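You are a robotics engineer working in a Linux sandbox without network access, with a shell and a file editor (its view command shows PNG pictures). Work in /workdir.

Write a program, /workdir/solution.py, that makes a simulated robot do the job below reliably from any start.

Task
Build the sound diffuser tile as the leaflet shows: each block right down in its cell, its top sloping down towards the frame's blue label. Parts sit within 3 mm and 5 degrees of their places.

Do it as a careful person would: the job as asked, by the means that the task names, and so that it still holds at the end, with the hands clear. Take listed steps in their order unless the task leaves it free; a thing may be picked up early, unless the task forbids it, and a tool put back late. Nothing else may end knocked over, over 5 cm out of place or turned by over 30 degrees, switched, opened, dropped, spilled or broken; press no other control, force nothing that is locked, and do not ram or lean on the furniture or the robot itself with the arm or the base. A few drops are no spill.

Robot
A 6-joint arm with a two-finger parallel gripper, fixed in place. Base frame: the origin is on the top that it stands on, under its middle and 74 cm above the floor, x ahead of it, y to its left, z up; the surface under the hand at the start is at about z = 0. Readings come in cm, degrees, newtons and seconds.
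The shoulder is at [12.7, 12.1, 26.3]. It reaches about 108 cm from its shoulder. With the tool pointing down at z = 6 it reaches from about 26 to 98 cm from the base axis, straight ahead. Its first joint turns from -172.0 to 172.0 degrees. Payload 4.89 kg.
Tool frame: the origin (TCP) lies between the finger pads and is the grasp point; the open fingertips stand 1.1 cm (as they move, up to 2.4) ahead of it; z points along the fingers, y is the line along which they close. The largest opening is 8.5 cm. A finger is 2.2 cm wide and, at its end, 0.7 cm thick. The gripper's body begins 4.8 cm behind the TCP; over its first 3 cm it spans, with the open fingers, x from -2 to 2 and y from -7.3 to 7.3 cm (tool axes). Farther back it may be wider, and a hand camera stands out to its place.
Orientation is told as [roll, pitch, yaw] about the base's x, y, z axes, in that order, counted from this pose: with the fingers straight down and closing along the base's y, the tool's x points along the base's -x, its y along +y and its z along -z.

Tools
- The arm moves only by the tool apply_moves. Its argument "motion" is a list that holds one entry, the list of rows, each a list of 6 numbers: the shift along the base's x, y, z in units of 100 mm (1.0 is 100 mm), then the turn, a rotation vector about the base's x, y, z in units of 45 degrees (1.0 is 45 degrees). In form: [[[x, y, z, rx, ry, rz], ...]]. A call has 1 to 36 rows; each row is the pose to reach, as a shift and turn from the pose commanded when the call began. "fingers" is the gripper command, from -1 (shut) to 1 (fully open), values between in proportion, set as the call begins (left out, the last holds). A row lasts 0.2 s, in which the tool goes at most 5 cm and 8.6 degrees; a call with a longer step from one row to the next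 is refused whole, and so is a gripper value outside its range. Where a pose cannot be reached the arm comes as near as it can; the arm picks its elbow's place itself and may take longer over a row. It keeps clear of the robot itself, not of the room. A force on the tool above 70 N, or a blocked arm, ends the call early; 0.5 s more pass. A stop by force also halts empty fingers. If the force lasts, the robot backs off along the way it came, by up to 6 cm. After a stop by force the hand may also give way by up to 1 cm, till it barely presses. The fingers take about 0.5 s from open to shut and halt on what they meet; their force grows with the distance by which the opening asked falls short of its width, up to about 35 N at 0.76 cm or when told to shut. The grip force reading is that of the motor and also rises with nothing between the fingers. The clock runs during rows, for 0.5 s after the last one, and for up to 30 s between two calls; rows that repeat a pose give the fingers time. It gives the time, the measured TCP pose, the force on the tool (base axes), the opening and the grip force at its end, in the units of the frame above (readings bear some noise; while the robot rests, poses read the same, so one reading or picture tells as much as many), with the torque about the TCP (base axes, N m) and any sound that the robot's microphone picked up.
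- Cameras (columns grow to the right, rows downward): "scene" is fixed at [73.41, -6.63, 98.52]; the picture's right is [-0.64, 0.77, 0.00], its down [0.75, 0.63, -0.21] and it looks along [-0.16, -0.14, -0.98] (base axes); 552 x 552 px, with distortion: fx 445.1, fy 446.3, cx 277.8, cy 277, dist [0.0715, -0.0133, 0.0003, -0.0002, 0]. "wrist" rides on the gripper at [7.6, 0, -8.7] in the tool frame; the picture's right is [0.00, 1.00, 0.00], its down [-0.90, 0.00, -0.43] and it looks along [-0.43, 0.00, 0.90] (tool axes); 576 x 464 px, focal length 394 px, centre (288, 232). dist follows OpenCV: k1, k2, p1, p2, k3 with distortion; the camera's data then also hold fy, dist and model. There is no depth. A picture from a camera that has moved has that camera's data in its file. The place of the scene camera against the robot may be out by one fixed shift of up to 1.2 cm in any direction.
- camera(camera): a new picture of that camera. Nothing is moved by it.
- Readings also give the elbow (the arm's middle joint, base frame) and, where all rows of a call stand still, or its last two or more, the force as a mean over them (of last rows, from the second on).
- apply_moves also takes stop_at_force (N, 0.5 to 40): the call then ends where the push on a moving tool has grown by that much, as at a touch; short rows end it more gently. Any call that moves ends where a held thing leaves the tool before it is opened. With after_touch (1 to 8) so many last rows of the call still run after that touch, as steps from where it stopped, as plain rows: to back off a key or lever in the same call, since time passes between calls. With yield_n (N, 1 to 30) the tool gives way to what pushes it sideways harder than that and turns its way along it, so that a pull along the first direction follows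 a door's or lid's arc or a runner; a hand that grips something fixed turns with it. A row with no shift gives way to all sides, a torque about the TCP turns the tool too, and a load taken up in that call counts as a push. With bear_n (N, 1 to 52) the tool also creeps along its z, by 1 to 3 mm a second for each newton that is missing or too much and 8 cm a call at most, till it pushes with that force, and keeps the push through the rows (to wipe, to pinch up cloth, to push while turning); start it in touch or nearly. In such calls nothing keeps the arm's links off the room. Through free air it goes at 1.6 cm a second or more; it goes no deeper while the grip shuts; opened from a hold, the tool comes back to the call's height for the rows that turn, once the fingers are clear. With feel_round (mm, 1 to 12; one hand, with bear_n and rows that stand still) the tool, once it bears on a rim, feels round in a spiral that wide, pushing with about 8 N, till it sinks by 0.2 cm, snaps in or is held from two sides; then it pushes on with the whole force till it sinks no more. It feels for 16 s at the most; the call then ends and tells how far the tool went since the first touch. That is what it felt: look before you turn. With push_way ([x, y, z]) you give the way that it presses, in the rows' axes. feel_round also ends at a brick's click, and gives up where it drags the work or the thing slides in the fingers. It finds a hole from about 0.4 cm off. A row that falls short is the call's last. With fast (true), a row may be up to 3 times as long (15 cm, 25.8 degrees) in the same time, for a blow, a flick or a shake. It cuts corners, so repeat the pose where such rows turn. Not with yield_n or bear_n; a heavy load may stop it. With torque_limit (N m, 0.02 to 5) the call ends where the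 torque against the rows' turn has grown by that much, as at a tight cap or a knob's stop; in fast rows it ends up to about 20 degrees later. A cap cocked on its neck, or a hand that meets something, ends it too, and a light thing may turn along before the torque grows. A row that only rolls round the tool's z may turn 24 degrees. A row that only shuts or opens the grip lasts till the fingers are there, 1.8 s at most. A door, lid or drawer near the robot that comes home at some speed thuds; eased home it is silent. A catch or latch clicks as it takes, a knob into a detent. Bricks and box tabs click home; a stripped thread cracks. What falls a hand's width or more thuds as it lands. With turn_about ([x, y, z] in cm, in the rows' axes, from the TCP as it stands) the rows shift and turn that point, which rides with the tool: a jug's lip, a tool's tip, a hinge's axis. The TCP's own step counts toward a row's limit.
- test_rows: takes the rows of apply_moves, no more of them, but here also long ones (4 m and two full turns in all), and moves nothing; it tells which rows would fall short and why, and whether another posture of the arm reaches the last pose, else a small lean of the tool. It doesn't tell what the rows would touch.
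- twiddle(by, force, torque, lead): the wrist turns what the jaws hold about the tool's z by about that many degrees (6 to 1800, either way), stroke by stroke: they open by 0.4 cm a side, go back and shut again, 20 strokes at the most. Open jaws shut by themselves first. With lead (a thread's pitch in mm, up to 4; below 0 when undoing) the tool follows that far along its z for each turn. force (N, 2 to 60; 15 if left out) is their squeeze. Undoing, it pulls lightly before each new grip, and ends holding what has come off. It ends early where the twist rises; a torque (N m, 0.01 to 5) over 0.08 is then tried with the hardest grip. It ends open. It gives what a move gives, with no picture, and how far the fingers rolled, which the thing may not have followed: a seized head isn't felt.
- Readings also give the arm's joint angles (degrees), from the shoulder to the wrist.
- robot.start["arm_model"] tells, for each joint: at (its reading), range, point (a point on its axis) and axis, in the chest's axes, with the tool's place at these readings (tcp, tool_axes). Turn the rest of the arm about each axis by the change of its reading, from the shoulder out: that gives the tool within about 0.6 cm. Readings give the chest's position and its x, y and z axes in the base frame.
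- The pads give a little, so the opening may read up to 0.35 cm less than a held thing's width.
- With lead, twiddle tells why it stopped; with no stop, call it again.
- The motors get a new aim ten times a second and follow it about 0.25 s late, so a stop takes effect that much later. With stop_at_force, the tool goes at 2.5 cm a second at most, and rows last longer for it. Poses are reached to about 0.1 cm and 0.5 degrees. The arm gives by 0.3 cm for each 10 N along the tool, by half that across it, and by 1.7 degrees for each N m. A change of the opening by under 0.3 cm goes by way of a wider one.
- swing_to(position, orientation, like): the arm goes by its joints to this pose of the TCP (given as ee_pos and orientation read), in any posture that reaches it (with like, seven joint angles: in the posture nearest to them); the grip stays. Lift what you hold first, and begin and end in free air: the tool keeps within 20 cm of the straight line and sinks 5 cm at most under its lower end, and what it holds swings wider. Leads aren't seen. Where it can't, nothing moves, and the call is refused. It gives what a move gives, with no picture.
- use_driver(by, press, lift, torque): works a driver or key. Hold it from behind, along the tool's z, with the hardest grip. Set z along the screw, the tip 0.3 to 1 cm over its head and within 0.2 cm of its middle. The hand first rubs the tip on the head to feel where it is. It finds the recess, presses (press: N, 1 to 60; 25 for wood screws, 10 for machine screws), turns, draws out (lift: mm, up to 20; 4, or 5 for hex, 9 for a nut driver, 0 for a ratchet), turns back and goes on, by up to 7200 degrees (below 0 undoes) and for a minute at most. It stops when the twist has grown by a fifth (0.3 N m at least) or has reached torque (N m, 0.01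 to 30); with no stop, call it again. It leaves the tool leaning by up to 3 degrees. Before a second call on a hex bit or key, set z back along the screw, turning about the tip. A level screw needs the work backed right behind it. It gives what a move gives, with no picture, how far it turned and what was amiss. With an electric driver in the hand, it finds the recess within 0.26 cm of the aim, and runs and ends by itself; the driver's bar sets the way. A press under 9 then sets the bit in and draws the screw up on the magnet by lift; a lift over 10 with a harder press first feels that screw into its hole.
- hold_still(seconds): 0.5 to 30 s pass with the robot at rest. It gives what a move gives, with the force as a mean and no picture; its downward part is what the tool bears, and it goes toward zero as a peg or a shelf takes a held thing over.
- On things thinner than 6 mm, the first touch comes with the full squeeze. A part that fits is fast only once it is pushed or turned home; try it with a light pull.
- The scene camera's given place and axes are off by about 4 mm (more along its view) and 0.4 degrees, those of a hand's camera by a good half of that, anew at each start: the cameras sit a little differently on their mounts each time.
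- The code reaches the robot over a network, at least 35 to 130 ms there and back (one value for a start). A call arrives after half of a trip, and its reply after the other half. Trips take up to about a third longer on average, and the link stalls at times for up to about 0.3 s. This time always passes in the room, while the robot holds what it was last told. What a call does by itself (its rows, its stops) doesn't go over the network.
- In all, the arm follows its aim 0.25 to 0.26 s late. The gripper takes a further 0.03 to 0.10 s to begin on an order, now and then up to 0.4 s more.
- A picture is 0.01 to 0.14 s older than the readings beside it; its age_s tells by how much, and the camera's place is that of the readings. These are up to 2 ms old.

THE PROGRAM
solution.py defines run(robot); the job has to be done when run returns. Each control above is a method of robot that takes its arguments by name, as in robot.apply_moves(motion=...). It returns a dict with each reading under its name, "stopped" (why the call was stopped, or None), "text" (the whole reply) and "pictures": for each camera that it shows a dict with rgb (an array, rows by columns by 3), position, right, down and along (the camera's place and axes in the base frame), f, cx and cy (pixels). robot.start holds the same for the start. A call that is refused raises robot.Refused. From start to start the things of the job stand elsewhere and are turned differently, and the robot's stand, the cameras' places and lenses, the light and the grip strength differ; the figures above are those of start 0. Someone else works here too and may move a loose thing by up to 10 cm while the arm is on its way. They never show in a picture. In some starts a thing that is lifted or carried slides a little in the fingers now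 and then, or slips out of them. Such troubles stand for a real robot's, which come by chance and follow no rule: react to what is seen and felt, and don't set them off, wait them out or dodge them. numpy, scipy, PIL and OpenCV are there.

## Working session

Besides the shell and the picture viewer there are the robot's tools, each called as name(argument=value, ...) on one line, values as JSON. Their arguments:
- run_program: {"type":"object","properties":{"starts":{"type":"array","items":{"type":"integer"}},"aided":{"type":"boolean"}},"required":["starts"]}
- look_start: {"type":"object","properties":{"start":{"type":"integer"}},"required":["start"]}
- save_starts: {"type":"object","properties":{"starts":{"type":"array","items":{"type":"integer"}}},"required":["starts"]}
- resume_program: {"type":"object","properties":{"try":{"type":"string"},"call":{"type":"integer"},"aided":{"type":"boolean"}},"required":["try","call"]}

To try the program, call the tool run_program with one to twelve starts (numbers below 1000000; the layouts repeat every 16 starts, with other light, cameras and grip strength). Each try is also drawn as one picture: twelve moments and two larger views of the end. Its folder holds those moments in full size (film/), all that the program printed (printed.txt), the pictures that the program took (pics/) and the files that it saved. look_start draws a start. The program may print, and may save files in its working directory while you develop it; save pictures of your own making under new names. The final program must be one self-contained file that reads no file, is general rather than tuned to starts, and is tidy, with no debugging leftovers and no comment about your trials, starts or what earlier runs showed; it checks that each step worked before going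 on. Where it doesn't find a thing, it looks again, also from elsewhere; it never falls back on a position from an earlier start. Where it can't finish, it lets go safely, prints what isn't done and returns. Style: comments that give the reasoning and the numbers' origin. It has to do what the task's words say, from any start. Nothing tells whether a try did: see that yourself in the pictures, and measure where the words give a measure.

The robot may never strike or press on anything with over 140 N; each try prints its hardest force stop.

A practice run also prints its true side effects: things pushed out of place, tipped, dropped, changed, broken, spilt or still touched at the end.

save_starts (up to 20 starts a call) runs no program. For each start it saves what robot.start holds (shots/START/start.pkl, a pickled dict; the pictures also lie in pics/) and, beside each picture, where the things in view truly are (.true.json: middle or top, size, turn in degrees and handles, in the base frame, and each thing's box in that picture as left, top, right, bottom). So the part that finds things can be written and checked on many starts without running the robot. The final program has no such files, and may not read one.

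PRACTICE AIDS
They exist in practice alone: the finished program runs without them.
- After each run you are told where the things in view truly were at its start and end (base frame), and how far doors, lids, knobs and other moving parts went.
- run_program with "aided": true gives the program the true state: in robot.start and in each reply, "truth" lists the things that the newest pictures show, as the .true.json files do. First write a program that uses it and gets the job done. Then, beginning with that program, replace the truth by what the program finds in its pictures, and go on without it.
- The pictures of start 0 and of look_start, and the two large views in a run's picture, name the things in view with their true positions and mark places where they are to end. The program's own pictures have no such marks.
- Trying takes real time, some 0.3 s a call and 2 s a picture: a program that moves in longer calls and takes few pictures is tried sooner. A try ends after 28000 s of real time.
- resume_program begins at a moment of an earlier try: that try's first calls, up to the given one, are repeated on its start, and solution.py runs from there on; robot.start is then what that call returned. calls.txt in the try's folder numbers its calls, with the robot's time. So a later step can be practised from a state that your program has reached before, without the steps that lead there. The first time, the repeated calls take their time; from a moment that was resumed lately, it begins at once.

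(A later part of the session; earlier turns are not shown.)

View /workdir/runs/003_start5/film.png

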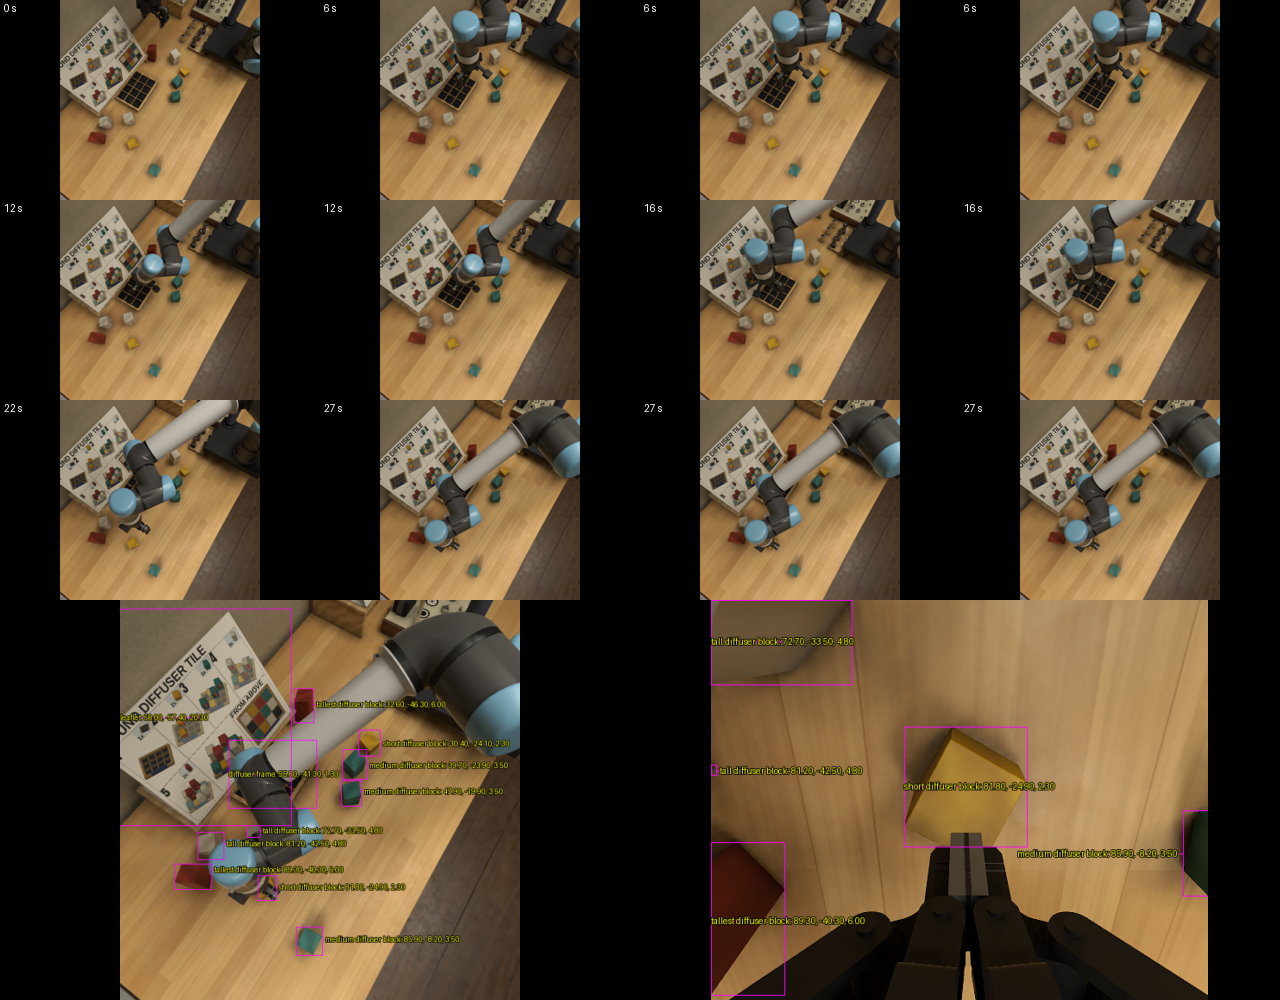

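```bash
cd /workdir; cat > mont.py <<'E'
import sys,cv2,numpy as np
out=sys.argv[1]; cols=int(sys.argv[2]); s=float(sys.argv[3]); fs=sys.argv[4:]
ims=[cv2.resize(cv2.imread(f),None,fx=s,fy=s,interpolation=cv2.INTER_CUBIC if s>1 else cv2.INTER_AREA) for f in fs]
h=max(i.shape[0] for i in ims);w=max(i.shape[1] for i in ims)
ims=[cv2.putText(np.ascontiguousarray(np.pad(i,((0,h-i.shape[0]),(0,w-i.shape[1]),(0,0)))),f.split('/')[-1][:-4],(2,12),0,.45,(255,0,255),1) for i,f in zip(ims,fs)]
while len(ims)%cols: ims.append(ims[0]*0)
cv2.imwrite(out,np.vstack([np.hstack(ims[i:i+cols]) for i in range(0,len(ims),cols)]))
E
P=runs/003_start5/pics; python mont.py v/a.png 2 1.2 $P/004_wrist.png $P/007_wrist.png $P/009_wrist.png $P/012_wrist.png $P/014_wrist.png $P/019_wrist.png
```

```text
(no output)
```

View /workdir/v/a.png

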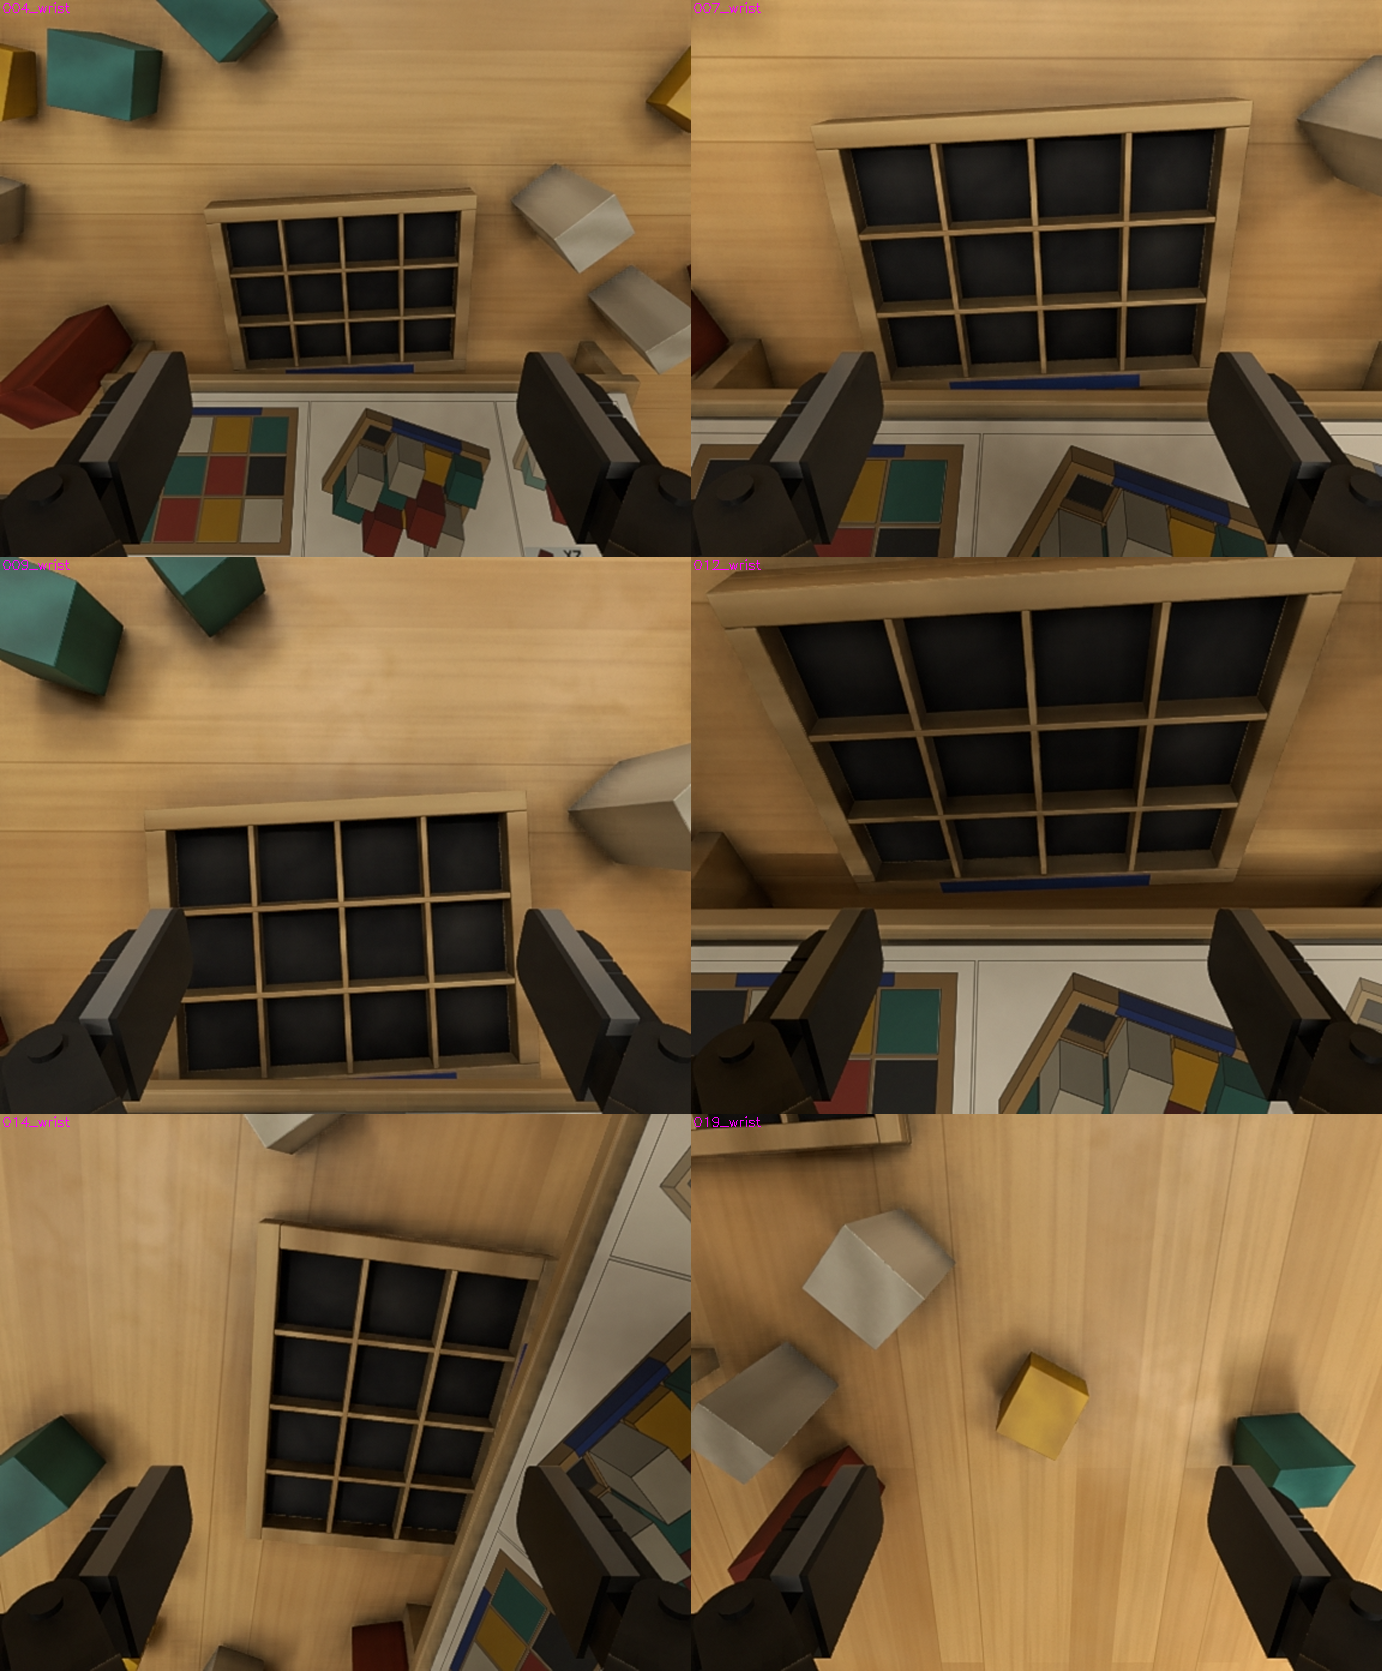

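```bash
cd /workdir; cat > lib0.py <<'E'
import numpy as np,cv2,json,pickle
def load(f):
    c=json.load(open(f+'.json')); c['rgb']=cv2.imread(f+'.png')[:,:,::-1]; return c
def proj(c,P):
    P=np.asarray(P,float); d=P-np.array(c['position']); x=d@np.array(c['right']);y=d@np.array(c['down']);z=d@np.array(c['along'])
    x=x/z;y=y/z
    if 'dist' in c:
        k1,k2,p1,p2,k3=c['dist'];r=x*x+y*y;g=1+k1*r+k2*r*r+k3*r**3
        x,y=x*g+2*p1*x*y+p2*(r+2*x*x),y*g+p1*(r+2*y*y)+2*p2*x*y
    return np.stack([c['f']*x+c['cx'],c.get('fy',c['f'])*y+c['cy']],-1)
def ortho(c,o,ex,ey,w,h,s):
    u,v=np.meshgrid((np.arange(int(w*s))+.5)/s-w/2,h/2-(np.arange(int(h*s))+.5)/s)
    uv=proj(c,np.array(o)+u[...,None]*np.array(ex)+v[...,None]*np.array(ey)).astype(np.float32)
    return cv2.remap(np.ascontiguousarray(c['rgb']),uv[...,0],uv[...,1],cv2.INTER_CUBIC)
def ray(c,u,v):
    d=np.array(c['along'])+(u-c['cx'])/c['f']*np.array(c['right'])+(v-c['cy'])/c['f']*np.array(c['down']);return d/np.linalg.norm(d)
def tri(obs):
    A=np.zeros((3,3));b=np.zeros(3)
    for c,u,v in obs:
        d=ray(c,u,v);M=np.eye(3)-np.outer(d,d);A+=M;b+=M@np.array(c['position'])
    return np.linalg.solve(A,b)
E
python -c "
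from lib0 import *
P='runs/003_start5/pics/'
a=np.radians(3);ex=[np.cos(a),np.sin(a),0];ey=[-np.sin(a),np.cos(a),0]
ims=[ortho(load(P+n+'_wrist'),[55.8,-41.3,2.6],ex,ey,24,19,28) for n in ('007','009','012','014')]
cv2.imwrite('v/a.png',np.vstack([np.hstack(ims[:2]),np.hstack(ims[2:])])[:,:,::-1])
"
```

```text
(no output)
```

View /workdir/v/a.png

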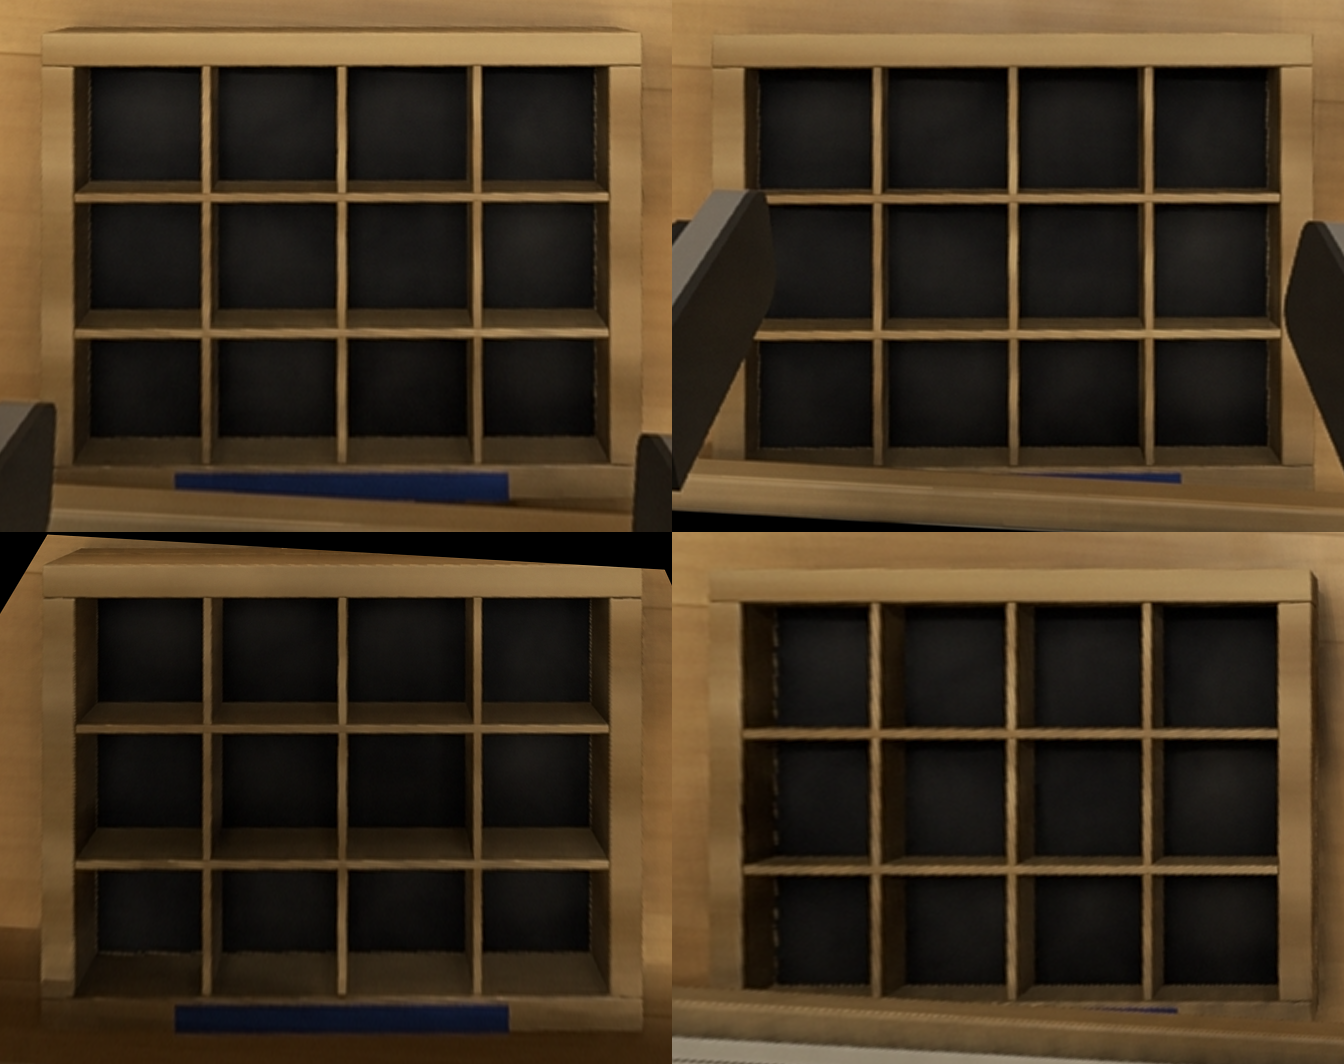

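```bash
cd /workdir; cat > kin0.py <<'E'
import numpy as np, time, pickle
from scipy.spatial.transform import Rotation as Rot
R0=np.diag([-1.,1,-1]); UP=np.array([0,0,1.])
def rv(v): return Rot.from_rotvec(v,degrees=True).as_matrix()
def pose(r): return np.array(r['ee_pos'],float), Rot.from_euler('xyz',r['orientation'],degrees=True).as_matrix()@R0
def ik(p,R):
    zt=R[:,2]; W=p-24.2*zt-np.array([6,0,26.3]); rho=np.hypot(*W[:2])
    if rho<20: return None
    q1=np.arctan2(W[1],W[0])-np.arcsin(13.4/rho); u=np.array([np.cos(q1),np.sin(q1),0]); n=np.cross(UP,u)
    q6=np.arccos(zt@n); phi=np.arctan2(-zt@u,-zt[2]); e=u*np.cos(phi)-UP*np.sin(phi); P=W-10*e
    c=((P@u)**2+P[2]**2-42.5**2-39.2**2)/(2*42.5*39.2)
    if abs(c)>.99: return None
    q4=np.arccos(c); q2=np.arctan2(P@u,P[2])-np.arctan2(39.2*np.sin(q4),42.5+39.2*c)
    q7=np.arctan2(np.cross(-e,R[:,0])@zt,-e@R[:,0])
    return np.degrees([q1,q2,q4,q2+q4-phi,q6,q7])
def split(R):
    z=R[:,2]; ax=np.cross(-UP,z); s=np.linalg.norm(ax); v=ax/max(s,1e-9)*np.degrees(np.arctan2(s,-z[2]))
    M=rv(-v)@R@R0; return v,np.degrees(np.arctan2(M[1,0],M[0,0]))
def ori(yaw,pitch=0): return rv([0,0,yaw])@rv([0,pitch,0])@R0
class A:
    def __init__(s,robot): s.rb=robot; s.r=robot.start; s.log=[robot.start]
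    def go(s,p,R,f=None,**kw):
        p0,Ra=pose(s.r); p=np.array(p,float); q=ik(p,R)
        if q is None or abs(q[5])>170: print('unreach',p); return False
        va,ya=split(Ra); vb,yb=split(R); qa=ik(p0,Ra)
        want=(q[0]-qa[0])-(q[5]-qa[5]); dy=want+((yb-ya-want+180)%360-180)
        n=int(max(1,np.ceil(np.linalg.norm(p-p0)/4),np.ceil((abs(dy)+np.linalg.norm(vb-va))/8)))
        P=[(p0+(p-p0)*t,rv(va+(vb-va)*t)@ori(ya+dy*t)) for t in np.arange(1,n+1)/n]; P+=[P[-1]]*2
        if f is not None: kw['fingers']=f
        while P:
            k=len(P) if len(P)<=20 else 18
            rows=[list(np.r_[(a-p0)/10,Rot.from_matrix(b@Ra.T).as_rotvec(degrees=True)/45]) for a,b in P[:k]]
            s.r=s.rb.apply_moves(motion=[rows],**kw); P=P[k:]; p0,Ra=pose(s.r)
            if s.r['stopped']: print('STOP',s.r['text']); return False
        print(np.round(p,2),np.round(p0-p,2),np.round(Rot.from_matrix(Ra@R.T).as_rotvec(degrees=True),2),np.round(q-np.delete(s.r['joint angles'],2),1))
        return True
    def shot(s,c='wrist',tag=''):
        r=s.rb.camera(camera=c); r['arm']=s.r; r['tag']=tag; s.log.append(r); return r
E
cat kin0.py > solution.py; cat >> solution.py <<'E'
def run(robot):
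    a=A(robot); T=robot.start['truth']
    if isinstance(T,dict): T=sum([v if isinstance(v,list) else v['things'] for v in T.values()],[])
    fr=[t for t in T if t['name']=='diffuser frame'][0]; F=np.array(fr['centre'][:2])
    B=np.array([t['centre'][:2] for t in T if 'block' in t['name']]); m=B.mean(0)
    d=np.linalg.svd(B-m)[2][0]; d*=np.sign(d@(m-[6,0])); nn=np.array([-d[1],d[0]]); nn*=np.sign(nn@(m-F))
    p,R=pose(a.r); a.go([p[0],p[1],42],R)
    for k,s in enumerate((-25,0,22)):
        t=m+d*s+nn*3; b=np.degrees(np.arctan2(t[1],t[0]-6))
        yaw=b-15; R=ori(yaw,10); cam=np.r_[t,0]-50*R@[-.43,0,.9]; p=cam-R@[7.6,0,-8.7]
        if np.hypot(p[0]-6,p[1])<32: p[:2]=(p[:2]-[6,0])*32/np.hypot(p[0]-6,p[1])+[6,0]
        if a.go(p,R): a.shot(tag='survey'); a.shot('scene',tag='survey')
    b=np.degrees(np.arctan2(-nn[1],-nn[0]))
    for dy,pit,dist in ((-70,0,34),(0,20,30),(0,0,28),(70,0,34),(130,10,36)):
        R=ori(b+dy,pit); cam=np.r_[F,2.6]-dist*R@[-.33,0,.94]; p=cam-R@[7.6,0,-8.7]
        if a.go(p,R): a.shot(tag='frame')
    done=set()
    for t in T:
        c=np.array(t['centre'])
        if 'block' not in t['name'] or np.hypot(c[0]-6,c[1])>85 or (c[:2]-F)@nn<-4 or t['name'] in done: continue
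        done.add(t['name'])
        q1=np.degrees(np.arctan2(c[1],c[0]-6))-15
        ys=sorted([(t['yaw']+90*k-q1+180)%360-180 for k in range(4)],key=abs)[:2]
        for y in ys:
            if a.go([c[0],c[1],max(17,2*c[2]+8)],ori(q1+y)): a.shot(tag='block')
    pickle.dump(a.log,open('log.pkl','wb'))
E
```

```text
(no output)
```

run_program(starts=[0,3,4,6,9,13], aided=true)

```text
start 0: the program ran to its end; ended at 60 s after 38 calls; force stops 0; side effects: none; picture: runs/004_start0/film.png
truly, at the start (base frame, cm): diffuser frame middle [61.9, -28.7, 1.3], turned 178.0 degrees; short diffuser block middle [81.6, -28.3, 2.3], turned -55.0 degrees; medium diffuser block middle [46.2, -17.1, 3.5], turned 7.0 degrees; medium diffuser block middle [77.6, -12.1, 3.5], turned 60.0 degrees; medium diffuser block middle [45.9, -42.9, 3.5], turned 83.0 degrees; tall diffuser block middle [80.0, -42.1, 4.8], turned -92.0 degrees; tall diffuser block middle [24.5, -27.3, 4.8], turned 172.0 degrees; tall diffuser block middle [90.3, -33.4, 4.8], turned -40.0 degrees; tallest diffuser block middle [34.1, -31.4, 6.0], turned 173.0 degrees; tallest diffuser block middle [92.3, -23.9, 6.0], turned 81.0 degrees
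truly, at the end (base frame, cm): diffuser frame middle [61.9, -28.7, 1.3], turned 178.0 degrees; short diffuser block middle [81.6, -28.3, 2.3], turned -55.0 degrees; short diffuser block middle [33.1, -18.1, 2.3], turned -162.0 degrees; medium diffuser block middle [46.2, -17.1, 3.5], turned 7.0 degrees; medium diffuser block middle [77.6, -12.1, 3.5], turned 60.0 degrees; medium diffuser block middle [45.9, -42.9, 3.5], turned 83.0 degrees; tall diffuser block middle [80.0, -42.1, 4.8], turned -92.0 degrees; tall diffuser block middle [24.5, -27.3, 4.8], turned 172.0 degrees; tall diffuser block middle [90.3, -33.4, 4.8], turned -40.0 degrees; tallest diffuser block middle [34.1, -31.4, 6.0], turned 173.0 degrees; tallest diffuser block middle [92.3, -23.9, 6.0], turned 81.0 degrees; output valve middle [16.4, -29.0, 5.5], turned 180.0 degrees; valve shield middle [15.7, -37.5, 2.7], turned 0.0 degrees; small valve middle [13.4, -23.0, 3.9], turned 180.0 degrees; rectifier valve middle [10.2, -29.0, 5.7], turned -180.0 degrees; valve shield middle [8.7, -37.5, 2.7], turned 0.0 degrees
[ 53.66 -11.18  42.  ] [-0.01 -0.03  0.06] [0. 0. 0.] [0.  0.1 0.1 0.1 0.  0. ]
[ 34.96 -25.94  38.16] [-0.02  0.06 -0.01] [ 0.05 -0.09 -0.05] [ 0.   0.2 -0.2  0.   0.1  0. ]
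[ 58.35 -26.61  38.16] [ 0.03 -0.03 -0.05] [-0.    0.    0.11] [ 0.  -0.  -0.  -0.1  0.   0.1]
[ 79.73 -26.82  38.16] [-0.03  0.06 -0.04] [ 0.    0.   -0.22] [-0.1  0.2 -0.5 -0.2  0.  -0.3]
[ 58.53 -30.02  25.86] [-0.02 -0.02  0.04] [-0.13  0.06  0.14] [-0.  -0.   0.  -0.  -0.1  0.2]
[ 61.79 -24.19  21.71] [ 0.07 -0.07  0.02] [0.1  0.19 0.07] [ 0.  -0.1  0.2  0.4 -0.   0.1]
[ 61.94 -30.34  20.22] [-0.06 -0.03  0.03] [ 0.11 -0.3  -0.36] [ 0.2  0.2 -0.2 -0.2  0.2 -0.2]
[ 65.33 -29.86  25.86] [-0.   -0.   -0.02] [-0.06  0.13  0.14] [-0.1 -0.   0.1  0.  -0.1  0.1]
[ 61.79 -28.8   28.1 ] [-0.03 -0.01  0.1 ] [ 0.01  0.14 -0.04] [-0.1  0.1  0.1  0.3 -0.1 -0.2]
[ 81.6 -28.3  17. ] [ 0.03  0.02 -0.03] [0.19 0.25 0.  ] [ 0.  -0.2  0.4  0.6  0.   0. ]
[ 81.6 -28.3  17. ] [-0.03 -0.05  0.02] [ 0.25 -0.19  0.1 ] [ 0.1  0.1 -0.2 -0.1  0.3  0.2]
[ 45.9 -42.9  17. ] [ 0.02  0.07 -0.06] [ 0.2  -0.02 -0.  ] [ 0.  -0.  -0.1  0.1  0.1  0. ]
[ 45.9 -42.9  17. ] [ 0.03 -0.03 -0.03] [ 0.2  -0.02 -0.1 ] [ 0.  -0.   0.1  0.2  0.1 -0.1]
[ 24.5 -27.3  17.6] [-0.04  0.07  0.04] [0.01 0.1  0.1 ] [-0.1  0.2  0.   0.2 -0.1  0. ]
[ 24.5 -27.3  17.6] [-0.06 -0.08  0.01] [ 0.   0.  -0.1] [ 0.1 -0.   0.   0.   0.   0. ]
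[ 34.1 -31.4  20. ] [0.12 0.   0.03] [-0.17  0.22  0.2 ] [-0.3 -0.2  0.2  0.1 -0.3 -0.2]
[ 34.1 -31.4  20. ] [-0.08  0.02 -0.01] [-0.17  0.22 -0.3 ] [-0.1  0.  -0.1 -0.1 -0.3 -0.4]

start 3: the program ran to its end; ended at 52 s after 36 calls; force stops 0; side effects: none; picture: runs/004_start3/film.png
truly, at the start (base frame, cm): diffuser frame middle [14.2, -57.0, 1.3], turned 137.0 degrees; short diffuser block middle [32.7, -41.3, 2.3], turned -113.0 degrees; short diffuser block middle [10.4, -30.5, 2.3], turned 104.0 degrees; medium diffuser block middle [24.1, -31.8, 3.5], turned -51.0 degrees; medium diffuser block middle [42.3, -65.6, 3.5], turned 0.0 degrees; medium diffuser block middle [4.0, -35.0, 3.5], turned 58.0 degrees; tall diffuser block middle [27.3, -65.9, 4.8], turned 134.0 degrees; tall diffuser block middle [-10.1, -27.3, 4.8], turned 17.0 degrees; tall diffuser block middle [31.8, -71.9, 4.8], turned 36.0 degrees; tallest diffuser block middle [-6.7, -44.8, 6.0], turned 108.0 degrees; tallest diffuser block middle [32.3, -80.8, 6.0], turned -38.0 degrees; leaflet middle [-2.2, -71.5, 20.3], turned 135.0 degrees
truly, at the end (base frame, cm): diffuser frame middle [14.2, -57.0, 1.3], turned 137.0 degrees; short diffuser block middle [32.7, -41.3, 2.3], turned -113.0 degrees; medium diffuser block middle [24.1, -31.8, 3.5], turned -51.0 degrees; medium diffuser block middle [42.3, -65.6, 3.5], turned 0.0 degrees; tall diffuser block middle [27.3, -65.9, 4.8], turned 134.0 degrees; tall diffuser block middle [-10.1, -27.3, 4.8], turned 17.0 degrees; tall diffuser block middle [31.8, -71.9, 4.8], turned 36.0 degrees; tallest diffuser block middle [32.3, -80.8, 6.0], turned -38.0 degrees; leaflet middle [-2.2, -71.5, 20.3],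 turned 135.0 degrees
[  2.97 -55.31  42.  ] [-0.1  -0.1  -0.09] [0. 0. 0.] [ 0.1 -0.2 -0.  -0.1  0.   0.1]
[  7.07 -31.98  38.16] [-1.75 -9.59  1.62] [-5.72 -4.52 44.47] [ -2.7 -11.7   9.9  -6.1   0.5  42.3]
[ 20.72 -40.12  38.16] [0.15 0.01 0.11] [0.2  0.01 0.22] [-0.2 -0.1  0.3  0.4  0.  -0. ]
[ 34.41 -56.65  38.16] [ 0.07  0.18 -0.2 ] [-0.18 -0.13 -0.22] [-0.1  0.3 -0.8 -0.7  0.2 -0.2]
[ 17.39 -58.72  25.86] [-0.1  -0.29  0.13] [-0.14 -0.04  0.23] [ 0.1 -0.2  0.5  0.2  0.1  0.4]
[ 10.83 -60.    21.71] [-0.02  0.04 -0.02] [-0.07  0.07 -0.07] [ 0.   0.  -0.2 -0.2 -0.  -0.1]
[ 15.43 -55.91  20.22] [ 0.01 -0.1  -0.11] [ 0.28 -0.02 -0.17] [-0.  -0.3  0.3  0.3  0.  -0.3]
[ 12.86 -53.64  25.86] [-0.    0.17  0.1 ] [-0.02 -0.22  0.23] [ 0.1  0.3 -0.3  0.   0.2  0.4]
[ 14.35 -57.02  28.1 ] [-0.03 -0.07  0.04] [-0.13 -0.18  0.05] [ 0.1  0.1  0.  -0.1  0.2  0.2]
[ 32.7 -41.3  17. ] [-0.03 -0.05  0.02] [ 0.13  0.05 -0.2 ] [ 0.1 -0.1  0.1  0.3  0.  -0.1]
[ 32.7 -41.3  17. ] [ 0.1   0.05 -0.09] [0.13 0.05 0.1 ] [-0.1 -0.2  0.  -0.   0.  -0. ]
[ 24.1 -31.8  17. ] [-0.08 -0.01  0.04] [-0.13  0.16  0.1 ] [ 0.1  0.1 -0.1 -0.  -0.1  0.2]
[ 24.1 -31.8  17. ] [ 0.02 -0.01  0.01] [-0.22 -0.05 -0.1 ] [ 0.1  0.  -0.2 -0.3  0.1 -0. ]
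[ 27.3 -65.9  17.6] [ 0.08  0.   -0.06] [0.   0.14 0.1 ] [-0.1 -0.1  0.1 -0.  -0.2 -0. ]
[ 27.3 -65.9  17.6] [-0.08  0.05  0.05] [-0.14  0.14  0.  ] [ 0.1  0.2 -0.2 -0.2 -0.1  0.1]
[ 32.3 -80.8  20. ] [ 0.27 -0.16  0.09] [ 0.1 -0.2 -0.1] [-0.  -0.5  1.   0.7  0.2 -0.2]
[ 32.3 -80.8  20. ] [-0.23  0.08 -0.13] [-0.02  0.14  0.  ] [ 0.1  0.2 -0.6 -0.3 -0.2  0.1]

start 4: the program ran to its end; ended at 57 s after 38 calls; force stops 0; side effects: none; picture: runs/004_start4/film.png
truly, at the start (base frame, cm): diffuser frame middle [35.7, -42.7, 1.3], turned 174.0 degrees; short diffuser block middle [24.0, -24.7, 2.3], turned -23.0 degrees; short diffuser block middle [23.3, -72.0, 2.3], turned -66.0 degrees; medium diffuser block middle [11.8, -50.0, 3.5], turned 113.0 degrees; medium diffuser block middle [15.9, -30.3, 3.5], turned 156.0 degrees; medium diffuser block middle [34.4, -56.7, 3.5], turned 159.0 degrees; tall diffuser block middle [35.5, -25.5, 4.8], turned 43.0 degrees; tall diffuser block middle [48.5, -72.2, 4.8], turned 39.0 degrees; tall diffuser block middle [49.0, -15.1, 4.8], turned -83.0 degrees; tallest diffuser block middle [39.9, -64.8, 6.0], turned -116.0 degrees; tallest diffuser block middle [32.9, -11.9, 6.0], turned -153.0 degrees; output valve middle [29.0, -88.6, 5.5], turned -90.0 degrees; small valve middle [23.0, -91.6, 3.9], turned -90.0 degrees
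truly, at the end (base frame, cm): diffuser frame middle [35.7, -42.7, 1.3], turned 174.0 degrees; short diffuser block middle [24.0, -24.7, 2.3], turned -23.0 degrees; short diffuser block middle [23.3, -72.0, 2.3], turned -66.0 degrees; medium diffuser block middle [11.8, -50.0, 3.5], turned 113.0 degrees; medium diffuser block middle [15.9, -30.3, 3.5], turned 156.0 degrees; medium diffuser block middle [34.4, -56.7, 3.5], turned 159.0 degrees; tall diffuser block middle [48.5, -72.2, 4.8], turned 39.0 degrees; tall diffuser block middle [49.0, -15.1, 4.8], turned -83.0 degrees; tallest diffuser block middle [39.9, -64.8, 6.0], turned -116.0 degrees; leaflet middle [57.6, -41.2, 20.3], turned -87.0 degrees; valve shield middle [37.5, -89.3, 2.7], turned 90.0 degrees; output valve middle [29.0, -88.6, 5.5], turned -90.0 degrees; rectifier valve middle [29.0, -94.8, 5.7], turned -90.0 degrees; small valve middle [23.0, -91.6, 3.9], turned -90.0 degrees; valve shield middle [37.5, -96.3, 2.7], turned 90.0 degrees; valve rack middle [26.0, -96.3, 0.9], turned -90.0 degrees
[  9.27 -61.99  42.  ] [-0.21  0.08  0.02] [0. 0. 0.] [ 0.3  0.2 -0.2 -0.1  0.   0.3]
[ 32.8  -17.49  38.16] [ 0.1   0.04 -0.06] [ 0.16  0.12 -0.03] [-0.2 -0.2  0.  -0.  -0.  -0.3]
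[ 26.86 -35.19  38.16] [ 0.22 -0.06 -0.05] [-0.02  0.1   0.03] [-0.3 -0.3  0.1 -0.2 -0.1 -0.3]
[ 28.41 -57.02  38.16] [-0.12  0.08  0.02] [-0.12  0.19  0.17] [ 0.   0.3 -0.4 -0.2 -0.2  0.1]
[ 34.39 -39.33  25.86] [-0.07 -0.16  0.11] [ 0.02 -0.32 -0.16] [0.4 0.  0.2 0.1 0.3 0.2]
[ 40.21 -42.6   21.71] [ 0.13  0.04 -0.06] [-0.1   0.1   0.27] [-0.2 -0.1 -0.  -0.1 -0.1  0.1]
[ 34.06 -42.74  20.22] [-0.   -0.05  0.03] [ 0.2   0.   -0.26] [-0.  -0.1  0.3  0.4  0.1 -0.2]
[ 34.54 -46.13  25.86] [-0.04 -0.   -0.04] [ 0.16 -0.16  0.24] [0.1 0.  0.1 0.2 0.2 0.4]
[ 35.6  -42.59  28.1 ] [-0.07  0.11  0.04] [-0.12  0.29 -0.12] [-0.1  0.2 -0.1 -0.  -0.2 -0.1]
[ 24.  -24.7  17. ] [0.   0.08 0.11] [ 0.09 -0.04  0.  ] [-0.   0.3  0.1  0.5  0.  -0. ]
[ 24.  -24.7  17. ] [-0.04 -0.19 -0.09] [ 0.09 -0.04  0.  ] [ 0.2 -0.5  0.1 -0.3  0.   0.2]
[ 11.8 -50.   17. ] [ 0.06 -0.01 -0.26] [-0.12  0.28  0.2 ] [-0.1 -0.3 -0.2 -0.7 -0.2  0.1]
[ 11.8 -50.   17. ] [0.06 0.08 0.21] [ 0.04 -0.09 -0.1 ] [-0.   0.3  0.   0.4  0.  -0.1]
[ 35.5 -25.5  17.6] [ 0.06  0.   -0.08] [-0.21 -0.06 -0.2 ] [-0.1 -0.1 -0.1 -0.4 -0.1 -0.3]
[ 35.5 -25.5  17.6] [-0.17  0.02  0.14] [-0.01 -0.28  0.3 ] [ 0.4  0.4 -0.2  0.2  0.2  0.7]
[ 39.9 -64.8  20. ] [ 0.09 -0.08 -0.13] [-0.31  0.04 -0.4 ] [-0.  -0.1 -0.  -0.4 -0.1 -0.4]
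[ 39.9 -64.8  20. ] [0.06 0.   0.08] [-0.09  0.04  0.2 ] [-0.  -0.   0.1  0.1 -0.1  0.2]

start 6: the program ran to its end; ended at 54 s after 36 calls; force stops 0; side effects: none; picture: runs/004_start6/film.png
truly, at the start (base frame, cm): diffuser frame middle [68.1, -34.8, 1.3], turned 35.0 degrees; short diffuser block middle [74.7, -14.5, 2.3], turned -94.0 degrees; short diffuser block middle [38.1, -20.7, 2.3], turned 148.0 degrees; medium diffuser block middle [62.3, -14.7, 3.5], turned 9.0 degrees; medium diffuser block middle [88.7, -10.4, 3.5], turned -114.0 degrees; medium diffuser block middle [47.1, -23.4, 3.5], turned 83.0 degrees; tall diffuser block middle [93.3, -29.2, 4.8], turned -44.0 degrees; tall diffuser block middle [33.1, -36.1, 4.8], turned -97.0 degrees; tall diffuser block middle [87.6, -39.5, 4.8], turned 23.0 degrees; tallest diffuser block middle [41.6, -31.3, 6.0], turned 170.0 degrees; tallest diffuser block middle [101.0, -38.4, 6.0], turned 34.0 degrees; output valve middle [21.4, -29.0, 5.5], turned -180.0 degrees; rectifier valve middle [15.2, -29.0, 5.7], turned -180.0 degrees; valve shield middle [20.7, -37.5, 2.7], turned 0.0 degrees; valve shield middle [13.7, -37.5, 2.7], turned 0.0 degrees; small valve middle [18.4, -23.0, 3.9], turned -180.0 degrees
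truly, at the end (base frame, cm): diffuser frame middle [68.1, -34.8, 1.3], turned 35.0 degrees; short diffuser block middle [74.7, -14.5, 2.3], turned -94.0 degrees; short diffuser block middle [38.1, -20.7, 2.3], turned 148.0 degrees; medium diffuser block middle [62.3, -14.7, 3.5], turned 9.0 degrees; medium diffuser block middle [88.7, -10.4, 3.5], turned -114.0 degrees; medium diffuser block middle [47.1, -23.4, 3.5], turned 83.0 degrees; tall diffuser block middle [93.3, -29.2, 4.8], turned -44.0 degrees; tall diffuser block middle [33.1, -36.1, 4.8], turned -97.0 degrees; tall diffuser block middle [87.6, -39.5, 4.8], turned 23.0 degrees; tallest diffuser block middle [41.6, -31.3, 6.0], turned 170.0 degrees; tallest diffuser block middle [101.0, -38.4, 6.0], turned 34.0 degrees; output valve middle [21.4, -29.0, 5.5], turned -180.0 degrees; small valve middle [18.4, -23.0, 3.9], turned -180.0 degrees; rectifier valve middle [15.2, -29.0, 5.7], turned -180.0 degrees; valve rack middle [13.7, -26.0, 0.9], turned -180.0 degrees; small valve middle [12.2, -23.0, 3.9], turned -180.0 degrees
[ 26.82 -36.66  42.  ] [-0.03  0.01 -0.09] [0. 0. 0.] [ 0.1  0.  -0.2 -0.2  0.   0.1]
[ 36.78 -16.74  38.16] [ 0.02 -0.01  0.06] [ 0.07 -0.07 -0.05] [ 0.1 -0.   0.1  0.1  0.1  0.1]
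[ 60.83 -18.53  38.16] [ 0.01  0.03 -0.  ] [ 0.08 -0.06  0.15] [-0.   0.1  0.   0.   0.   0.1]
[ 82.48 -19.66  38.16] [ 0.03 -0.05  0.08] [-0.3   0.07 -0.34] [-0.  -0.2  0.4  0.2 -0.3 -0.4]
[ 71.54 -33.66  25.86] [ 0.    0.02 -0.04] [-0.06 -0.13  0.43] [ 0.   0.  -0.2 -0.2  0.1  0.5]
[ 67.97 -39.31  21.71] [-0.06 -0.02 -0.02] [-0.1   0.   -0.07] [-0.   0.1 -0.3 -0.2 -0.1 -0.1]
[ 68.15 -33.16  20.22] [-0.01  0.05 -0.  ] [ 0.1  -0.1  -0.07] [ 0.   0.  -0.1 -0.   0.2 -0. ]
[ 64.73 -33.47  25.86] [-0.02 -0.02  0.  ] [-0.07 -0.19 -0.07] [-0.   0.1 -0.2 -0.3  0.  -0.1]
[ 68.22 -34.71  28.1 ] [-0.04  0.02 -0.  ] [-0.14  0.02 -0.06] [-0.1  0.1 -0.1 -0.2 -0.1 -0. ]
[ 74.7 -14.5  17. ] [ 0.18  0.03 -0.02] [-0.09  0.21  0.  ] [-0.1 -0.3  0.6  0.5 -0.1 -0.1]
[ 74.7 -14.5  17. ] [-0.1  -0.01  0.01] [-0.19  0.21 -0.  ] [-0.   0.1 -0.   0.1 -0.3 -0. ]
[ 62.3 -14.7  17. ] [ 0.05 -0.05  0.1 ] [-0.02  0.1   0.2 ] [-0.  -0.1  0.3  0.3 -0.1  0.2]
[ 62.3 -14.7  17. ] [-0.08  0.02 -0.05] [ 0.05 -0.3  -0.1 ] [ 0.2  0.1 -0.4 -0.5  0.2  0.1]
[ 33.1 -36.1  17.6] [-0.11  0.07 -0.08] [-0.1   0.01  0.2 ] [ 0.1  0.1 -0.3 -0.3  0.   0.3]
[ 33.1 -36.1  17.6] [ 0.12 -0.06  0.01] [-0.2   0.02  0.  ] [-0.2 -0.1  0.1 -0.2 -0.1 -0.2]
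[ 41.6 -31.3  20. ] [ 0.05 -0.02 -0.03] [-0.02 -0.1  -0.1 ] [-0.  -0.1 -0.  -0.2  0.1 -0.1]
[ 41.6 -31.3  20. ] [-0.04  0.    0.08] [-0.1   0.02 -0.2 ] [ 0.1  0.2 -0.  -0.  -0.1 -0.2]

start 9: the program ran to its end; ended at 48 s after 32 calls; force stops 0; side effects: none; picture: runs/004_start9/film.png
truly, at the start (base frame, cm): diffuser frame middle [59.4, -38.8, 1.3], turned 80.0 degrees; short diffuser block middle [69.8, -15.6, 2.3], turned -125.0 degrees; short diffuser block middle [30.4, -15.0, 2.3], turned -148.0 degrees; medium diffuser block middle [44.4, -22.6, 3.5], turned 132.0 degrees; medium diffuser block middle [85.3, -24.1, 3.5], turned 122.0 degrees; medium diffuser block middle [41.9, -33.3, 3.5], turned 90.0 degrees; tall diffuser block middle [74.6, -32.7, 4.8], turned -154.0 degrees; tall diffuser block middle [32.2, -43.7, 4.8], turned 87.0 degrees; tall diffuser block middle [78.9, -40.5, 4.8], turned 16.0 degrees; tallest diffuser block middle [41.6, -42.9, 6.0], turned 144.0 degrees; tallest diffuser block middle [90.9, -37.0, 6.0], turned -172.0 degrees
truly, at the end (base frame, cm): diffuser frame middle [59.4, -38.8, 1.3], turned 80.0 degrees; short diffuser block middle [69.8, -15.6, 2.3], turned -125.0 degrees; short diffuser block middle [30.4, -15.0, 2.3], turned -148.0 degrees; medium diffuser block middle [44.4, -22.6, 3.5], turned 132.0 degrees; medium diffuser block middle [85.3, -24.1, 3.5], turned 122.0 degrees; medium diffuser block middle [41.9, -33.3, 3.5], turned 90.0 degrees; tall diffuser block middle [74.6, -32.7, 4.8], turned -154.0 degrees; tall diffuser block middle [32.2, -43.7, 4.8], turned 87.0 degrees; tall diffuser block middle [78.9, -40.5, 4.8], turned 16.0 degrees; tallest diffuser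 block middle [41.6, -42.9, 6.0], turned 144.0 degrees; tallest diffuser block middle [90.9, -37.0, 6.0], turned -172.0 degrees; leaflet middle [58.4, -57.4, 20.3], turned -179.0 degrees
[44.66  9.15 42.  ] [-0.06  0.13  0.19] [0. 0. 0.] [-0.2  0.1  0.3  0.3  0.  -0.2]
[ 30.28 -21.04  38.16] [ 0.11 -0.08 -0.18] [ 0.1  -0.17  0.19] [ 0.  -0.2 -0.1 -0.4  0.2  0.2]
[ 53.61 -22.74  38.16] [-0.28  0.09 -0.19] [ 0.    0.   -0.19] [ 0.2  0.4 -0.7 -0.3  0.  -0.1]
[ 75.03 -23.76  38.16] [-0.12 -0.21 -0.01] [-0.38  0.15 -0.14] [ 0.   0.1 -0.2 -0.2 -0.5 -0.1]
[ 62.82 -37.61  25.86] [0.31 0.08 0.25] [-0.06 -0.13  0.1 ] [-0.2 -0.1  0.6  0.4  0.1 -0.1]
[ 59.34 -43.31  21.71] [ 0.11  0.01 -0.1 ] [-0.1  -0.19 -0.17] [-0.  -0.  -0.1 -0.3  0.1 -0.2]
[ 59.42 -37.16  20.22] [0.05 0.05 0.06] [0.2 0.3 0.2] [-0.1 -0.1  0.4  0.6 -0.1  0.1]
[ 56.02 -37.51  25.86] [-0.07  0.03  0.03] [ 0.02 -0.22 -0.2 ] [ 0.2  0.1 -0.3 -0.2  0.2 -0.1]
[ 59.52 -38.7   28.1 ] [-0.01 -0.08 -0.11] [0.23 0.19 0.05] [ 0.1 -0.2  0.2  0.3  0.   0.2]
[ 69.8 -15.6  17. ] [ 0.02 -0.01  0.03] [-0.22  0.03 -0.  ] [-0.1  0.   0.1 -0.  -0.3 -0.1]
[ 69.8 -15.6  17. ] [-0.09 -0.01  0.04] [-0.3   0.09  0.  ] [-0.1  0.1 -0.1 -0.  -0.3 -0.1]
[ 44.4 -22.6  17. ] [ 0.09  0.01 -0.02] [-0.23 -0.34  0.3 ] [ 0.  -0.  -0.2 -0.5  0.1  0.3]
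[ 44.4 -22.6  17. ] [-0.14  0.    0.  ] [-0.42  0.02 -0.3 ] [-0.1  0.2 -0.3 -0.3 -0.3 -0.4]
[ 74.6 -32.7  17.6] [ 0.05  0.09 -0.05] [-0.14 -0.18  0.1 ] [-0.   0.1 -0.3 -0.4  0.  -0. ]
[ 74.6 -32.7  17.6] [ 0.02 -0.16  0.04] [ 0.27  0.13 -0.1 ] [ 0.2 -0.2  0.5  0.6  0.1  0.1]

start 13: the program ran to its end; ended at 44 s after 32 calls; force stops 0; side effects: none; picture: runs/004_start13/film.png
truly, at the start (base frame, cm): diffuser frame middle [55.8, -31.9, 1.3], turned 173.0 degrees; short diffuser block middle [80.9, -24.4, 2.3], turned -67.0 degrees; short diffuser block middle [28.1, -34.9, 2.3], turned 154.0 degrees; medium diffuser block middle [37.4, -20.2, 3.5], turned -4.0 degrees; medium diffuser block middle [82.8, -16.1, 3.5], turned 91.0 degrees; medium diffuser block middle [38.9, -30.8, 3.5], turned 87.0 degrees; tall diffuser block middle [76.7, -34.9, 4.8], turned 4.0 degrees; tall diffuser block middle [22.7, -22.9, 4.8], turned -164.0 degrees; tall diffuser block middle [76.3, -41.7, 4.8], turned -24.0 degrees; tallest diffuser block middle [38.8, -41.3, 6.0], turned -129.0 degrees; tallest diffuser block middle [96.2, -36.1, 6.0], turned 154.0 degrees
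truly, at the end (base frame, cm): diffuser frame middle [55.8, -31.9, 1.3], turned 173.0 degrees; short diffuser block middle [80.9, -24.4, 2.3], turned -67.0 degrees; short diffuser block middle [28.1, -34.9, 2.3], turned 154.0 degrees; medium diffuser block middle [37.4, -20.2, 3.5], turned -4.0 degrees; medium diffuser block middle [82.8, -16.1, 3.5], turned 91.0 degrees; medium diffuser block middle [38.9, -30.8, 3.5], turned 87.0 degrees; tall diffuser block middle [76.7, -34.9, 4.8], turned 4.0 degrees; tall diffuser block middle [22.7, -22.9, 4.8], turned -164.0 degrees; tall diffuser block middle [76.3, -41.7, 4.8], turned -24.0 degrees; tallest diffuser block middle [38.8, -41.3, 6.0], turned -129.0 degrees; tallest diffuser block middle [96.2, -36.1, 6.0], turned 154.0 degrees; leaflet middle [58.4, -58.3, 20.3], turned -179.0 degrees
[ 50.67 -15.86  42.  ] [ 0.    0.05 -0.15] [0. 0. 0.] [-0.1 -0.  -0.2 -0.2  0.  -0.1]
[ 30.07 -21.08  38.16] [-0.06 -0.09  0.08] [0.09 0.05 0.06] [ 0.1 -0.1  0.2  0.1 -0.1  0.2]
[ 52.53 -22.32  38.16] [ 0.31  0.13 -0.04] [-0.    0.14 -0.03] [-0.3 -0.4  0.4  0.2 -0.  -0.3]
[ 73.94 -23.55  38.16] [-0.33  0.05 -0.07] [-0.25 -0.19  0.06] [ 0.   0.9 -1.6 -1.  -0.1  0.2]
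[ 59.23 -30.74  25.86] [0.04 0.06 0.14] [-0.13  0.06  0.17] [-0.1  0.1  0.1  0.2 -0.1  0.1]
[ 55.69 -36.41  21.71] [-0.01 -0.21 -0.05] [ 0.11  0.28 -0.23] [ 0.1 -0.3  0.4  0.3 -0.1 -0.1]
[ 55.84 -30.26  20.22] [0.19 0.   0.04] [ 0.19 -0.3   0.17] [ 0.  -0.1  0.1 -0.1  0.4  0.1]
[ 52.43 -30.58  25.86] [-0.17  0.04  0.02] [-0.04 -0.09 -0.03] [ 0.1  0.2 -0.4 -0.2  0.1  0.1]
[ 55.92 -31.81  28.1 ] [ 0.01 -0.02  0.04] [ 0.08  0.06 -0.05] [-0.  -0.1  0.1  0.2  0.1 -0.1]
[ 80.9 -24.4  17. ] [ 0.04 -0.16  0.16] [-0.13  0.05 -0.  ] [ 0.1 -0.1  0.4  0.3 -0.2  0.1]
[ 80.9 -24.4  17. ] [-0.06  0.13 -0.13] [ 0.04 -0.09 -0.1 ] [-0.   0.  -0.3 -0.3  0.1 -0.2]
[ 37.4 -20.2  17. ] [ 0.19 -0.04 -0.2 ] [-0.29  0.12  0.1 ] [-0.4 -0.6  0.1 -0.6 -0.2 -0.2]
[ 37.4 -20.2  17. ] [-0.19  0.03  0.22] [-0.01 -0.2   0.1 ] [ 0.3  0.7 -0.2  0.3  0.2  0.4]
[ 76.7 -34.9  17.6] [ 0.18 -0.03 -0.12] [-0.01  0.2  -0.3 ] [-0.1 -0.4  0.6  0.4 -0.1 -0.4]
[ 76.7 -34.9  17.6] [-0.17 -0.02  0.03] [ 0.3   0.02 -0.  ] [ 0.1  0.2 -0.3  0.1  0.2  0.1]
```

```bash
cd /workdir; python -c "
import pickle
L=pickle.load(open('runs/004_start3/log.pkl','rb'))
print(len(L),[ (l.get('tag'),list(l['pictures'])) for l in L][:5]); print(type(L[1]['truth']),L[1]['truth'][0])
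"; head -8 runs/004_start3/calls.txt; ls runs/004_start3/pics | tr '\n' ' '
P=runs/004_start3/pics; Q=runs/004_start13/pics; python mont.py v/a.png 3 0.85 $(ls $P/*wrist.png | sed -n 2,4p) $(ls $P/*scene.png | sed -n 2,4p) $(ls $Q/*wrist.png | sed -n 2,4p)
```

```text
20 [(None, ['scene', 'wrist']), ('survey', ['wrist']), ('survey', ['scene']), ('survey', ['wrist']), ('survey', ['scene'])]
<class 'list'> {'name': 'diffuser frame', 'centre': [14.2, -57.0, 1.3], 'size': [21.6, 16.7, 2.6], 'yaw': 137.0, 'tilt': 0, 'foot_top_z': [0.0, 2.6]}
1 1.8 s apply_moves
2 4.2 s apply_moves
3 4.4 s camera
4 4.5 s camera
5 6.4 s apply_moves
6 6.5 s camera
7 6.7 s camera
8 8.9 s apply_moves
000_scene.json 000_scene.png 000_wrist.json 000_wrist.png 003_wrist.json 003_wrist.png 004_scene.json 004_scene.png 006_wrist.json 006_wrist.png 007_scene.json 007_scene.png 009_wrist.json 009_wrist.png 010_scene.json 010_scene.png 012_wrist.json 012_wrist.png 015_wrist.json 015_wrist.png 017_wrist.json 017_wrist.png 019_wrist.json 019_wrist.png 022_wrist.json 022_wrist.png 024_wrist.json 024_wrist.png 027_wrist.json 027_wrist.png 029_wrist.json 029_wrist.png 032_wrist.json 032_wrist.png 034_wrist.json 034_wrist.png 037_wrist.json 037_wrist.png 039_wrist.json 039_wrist.png 042_wrist.json 042_wrist.png 
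```

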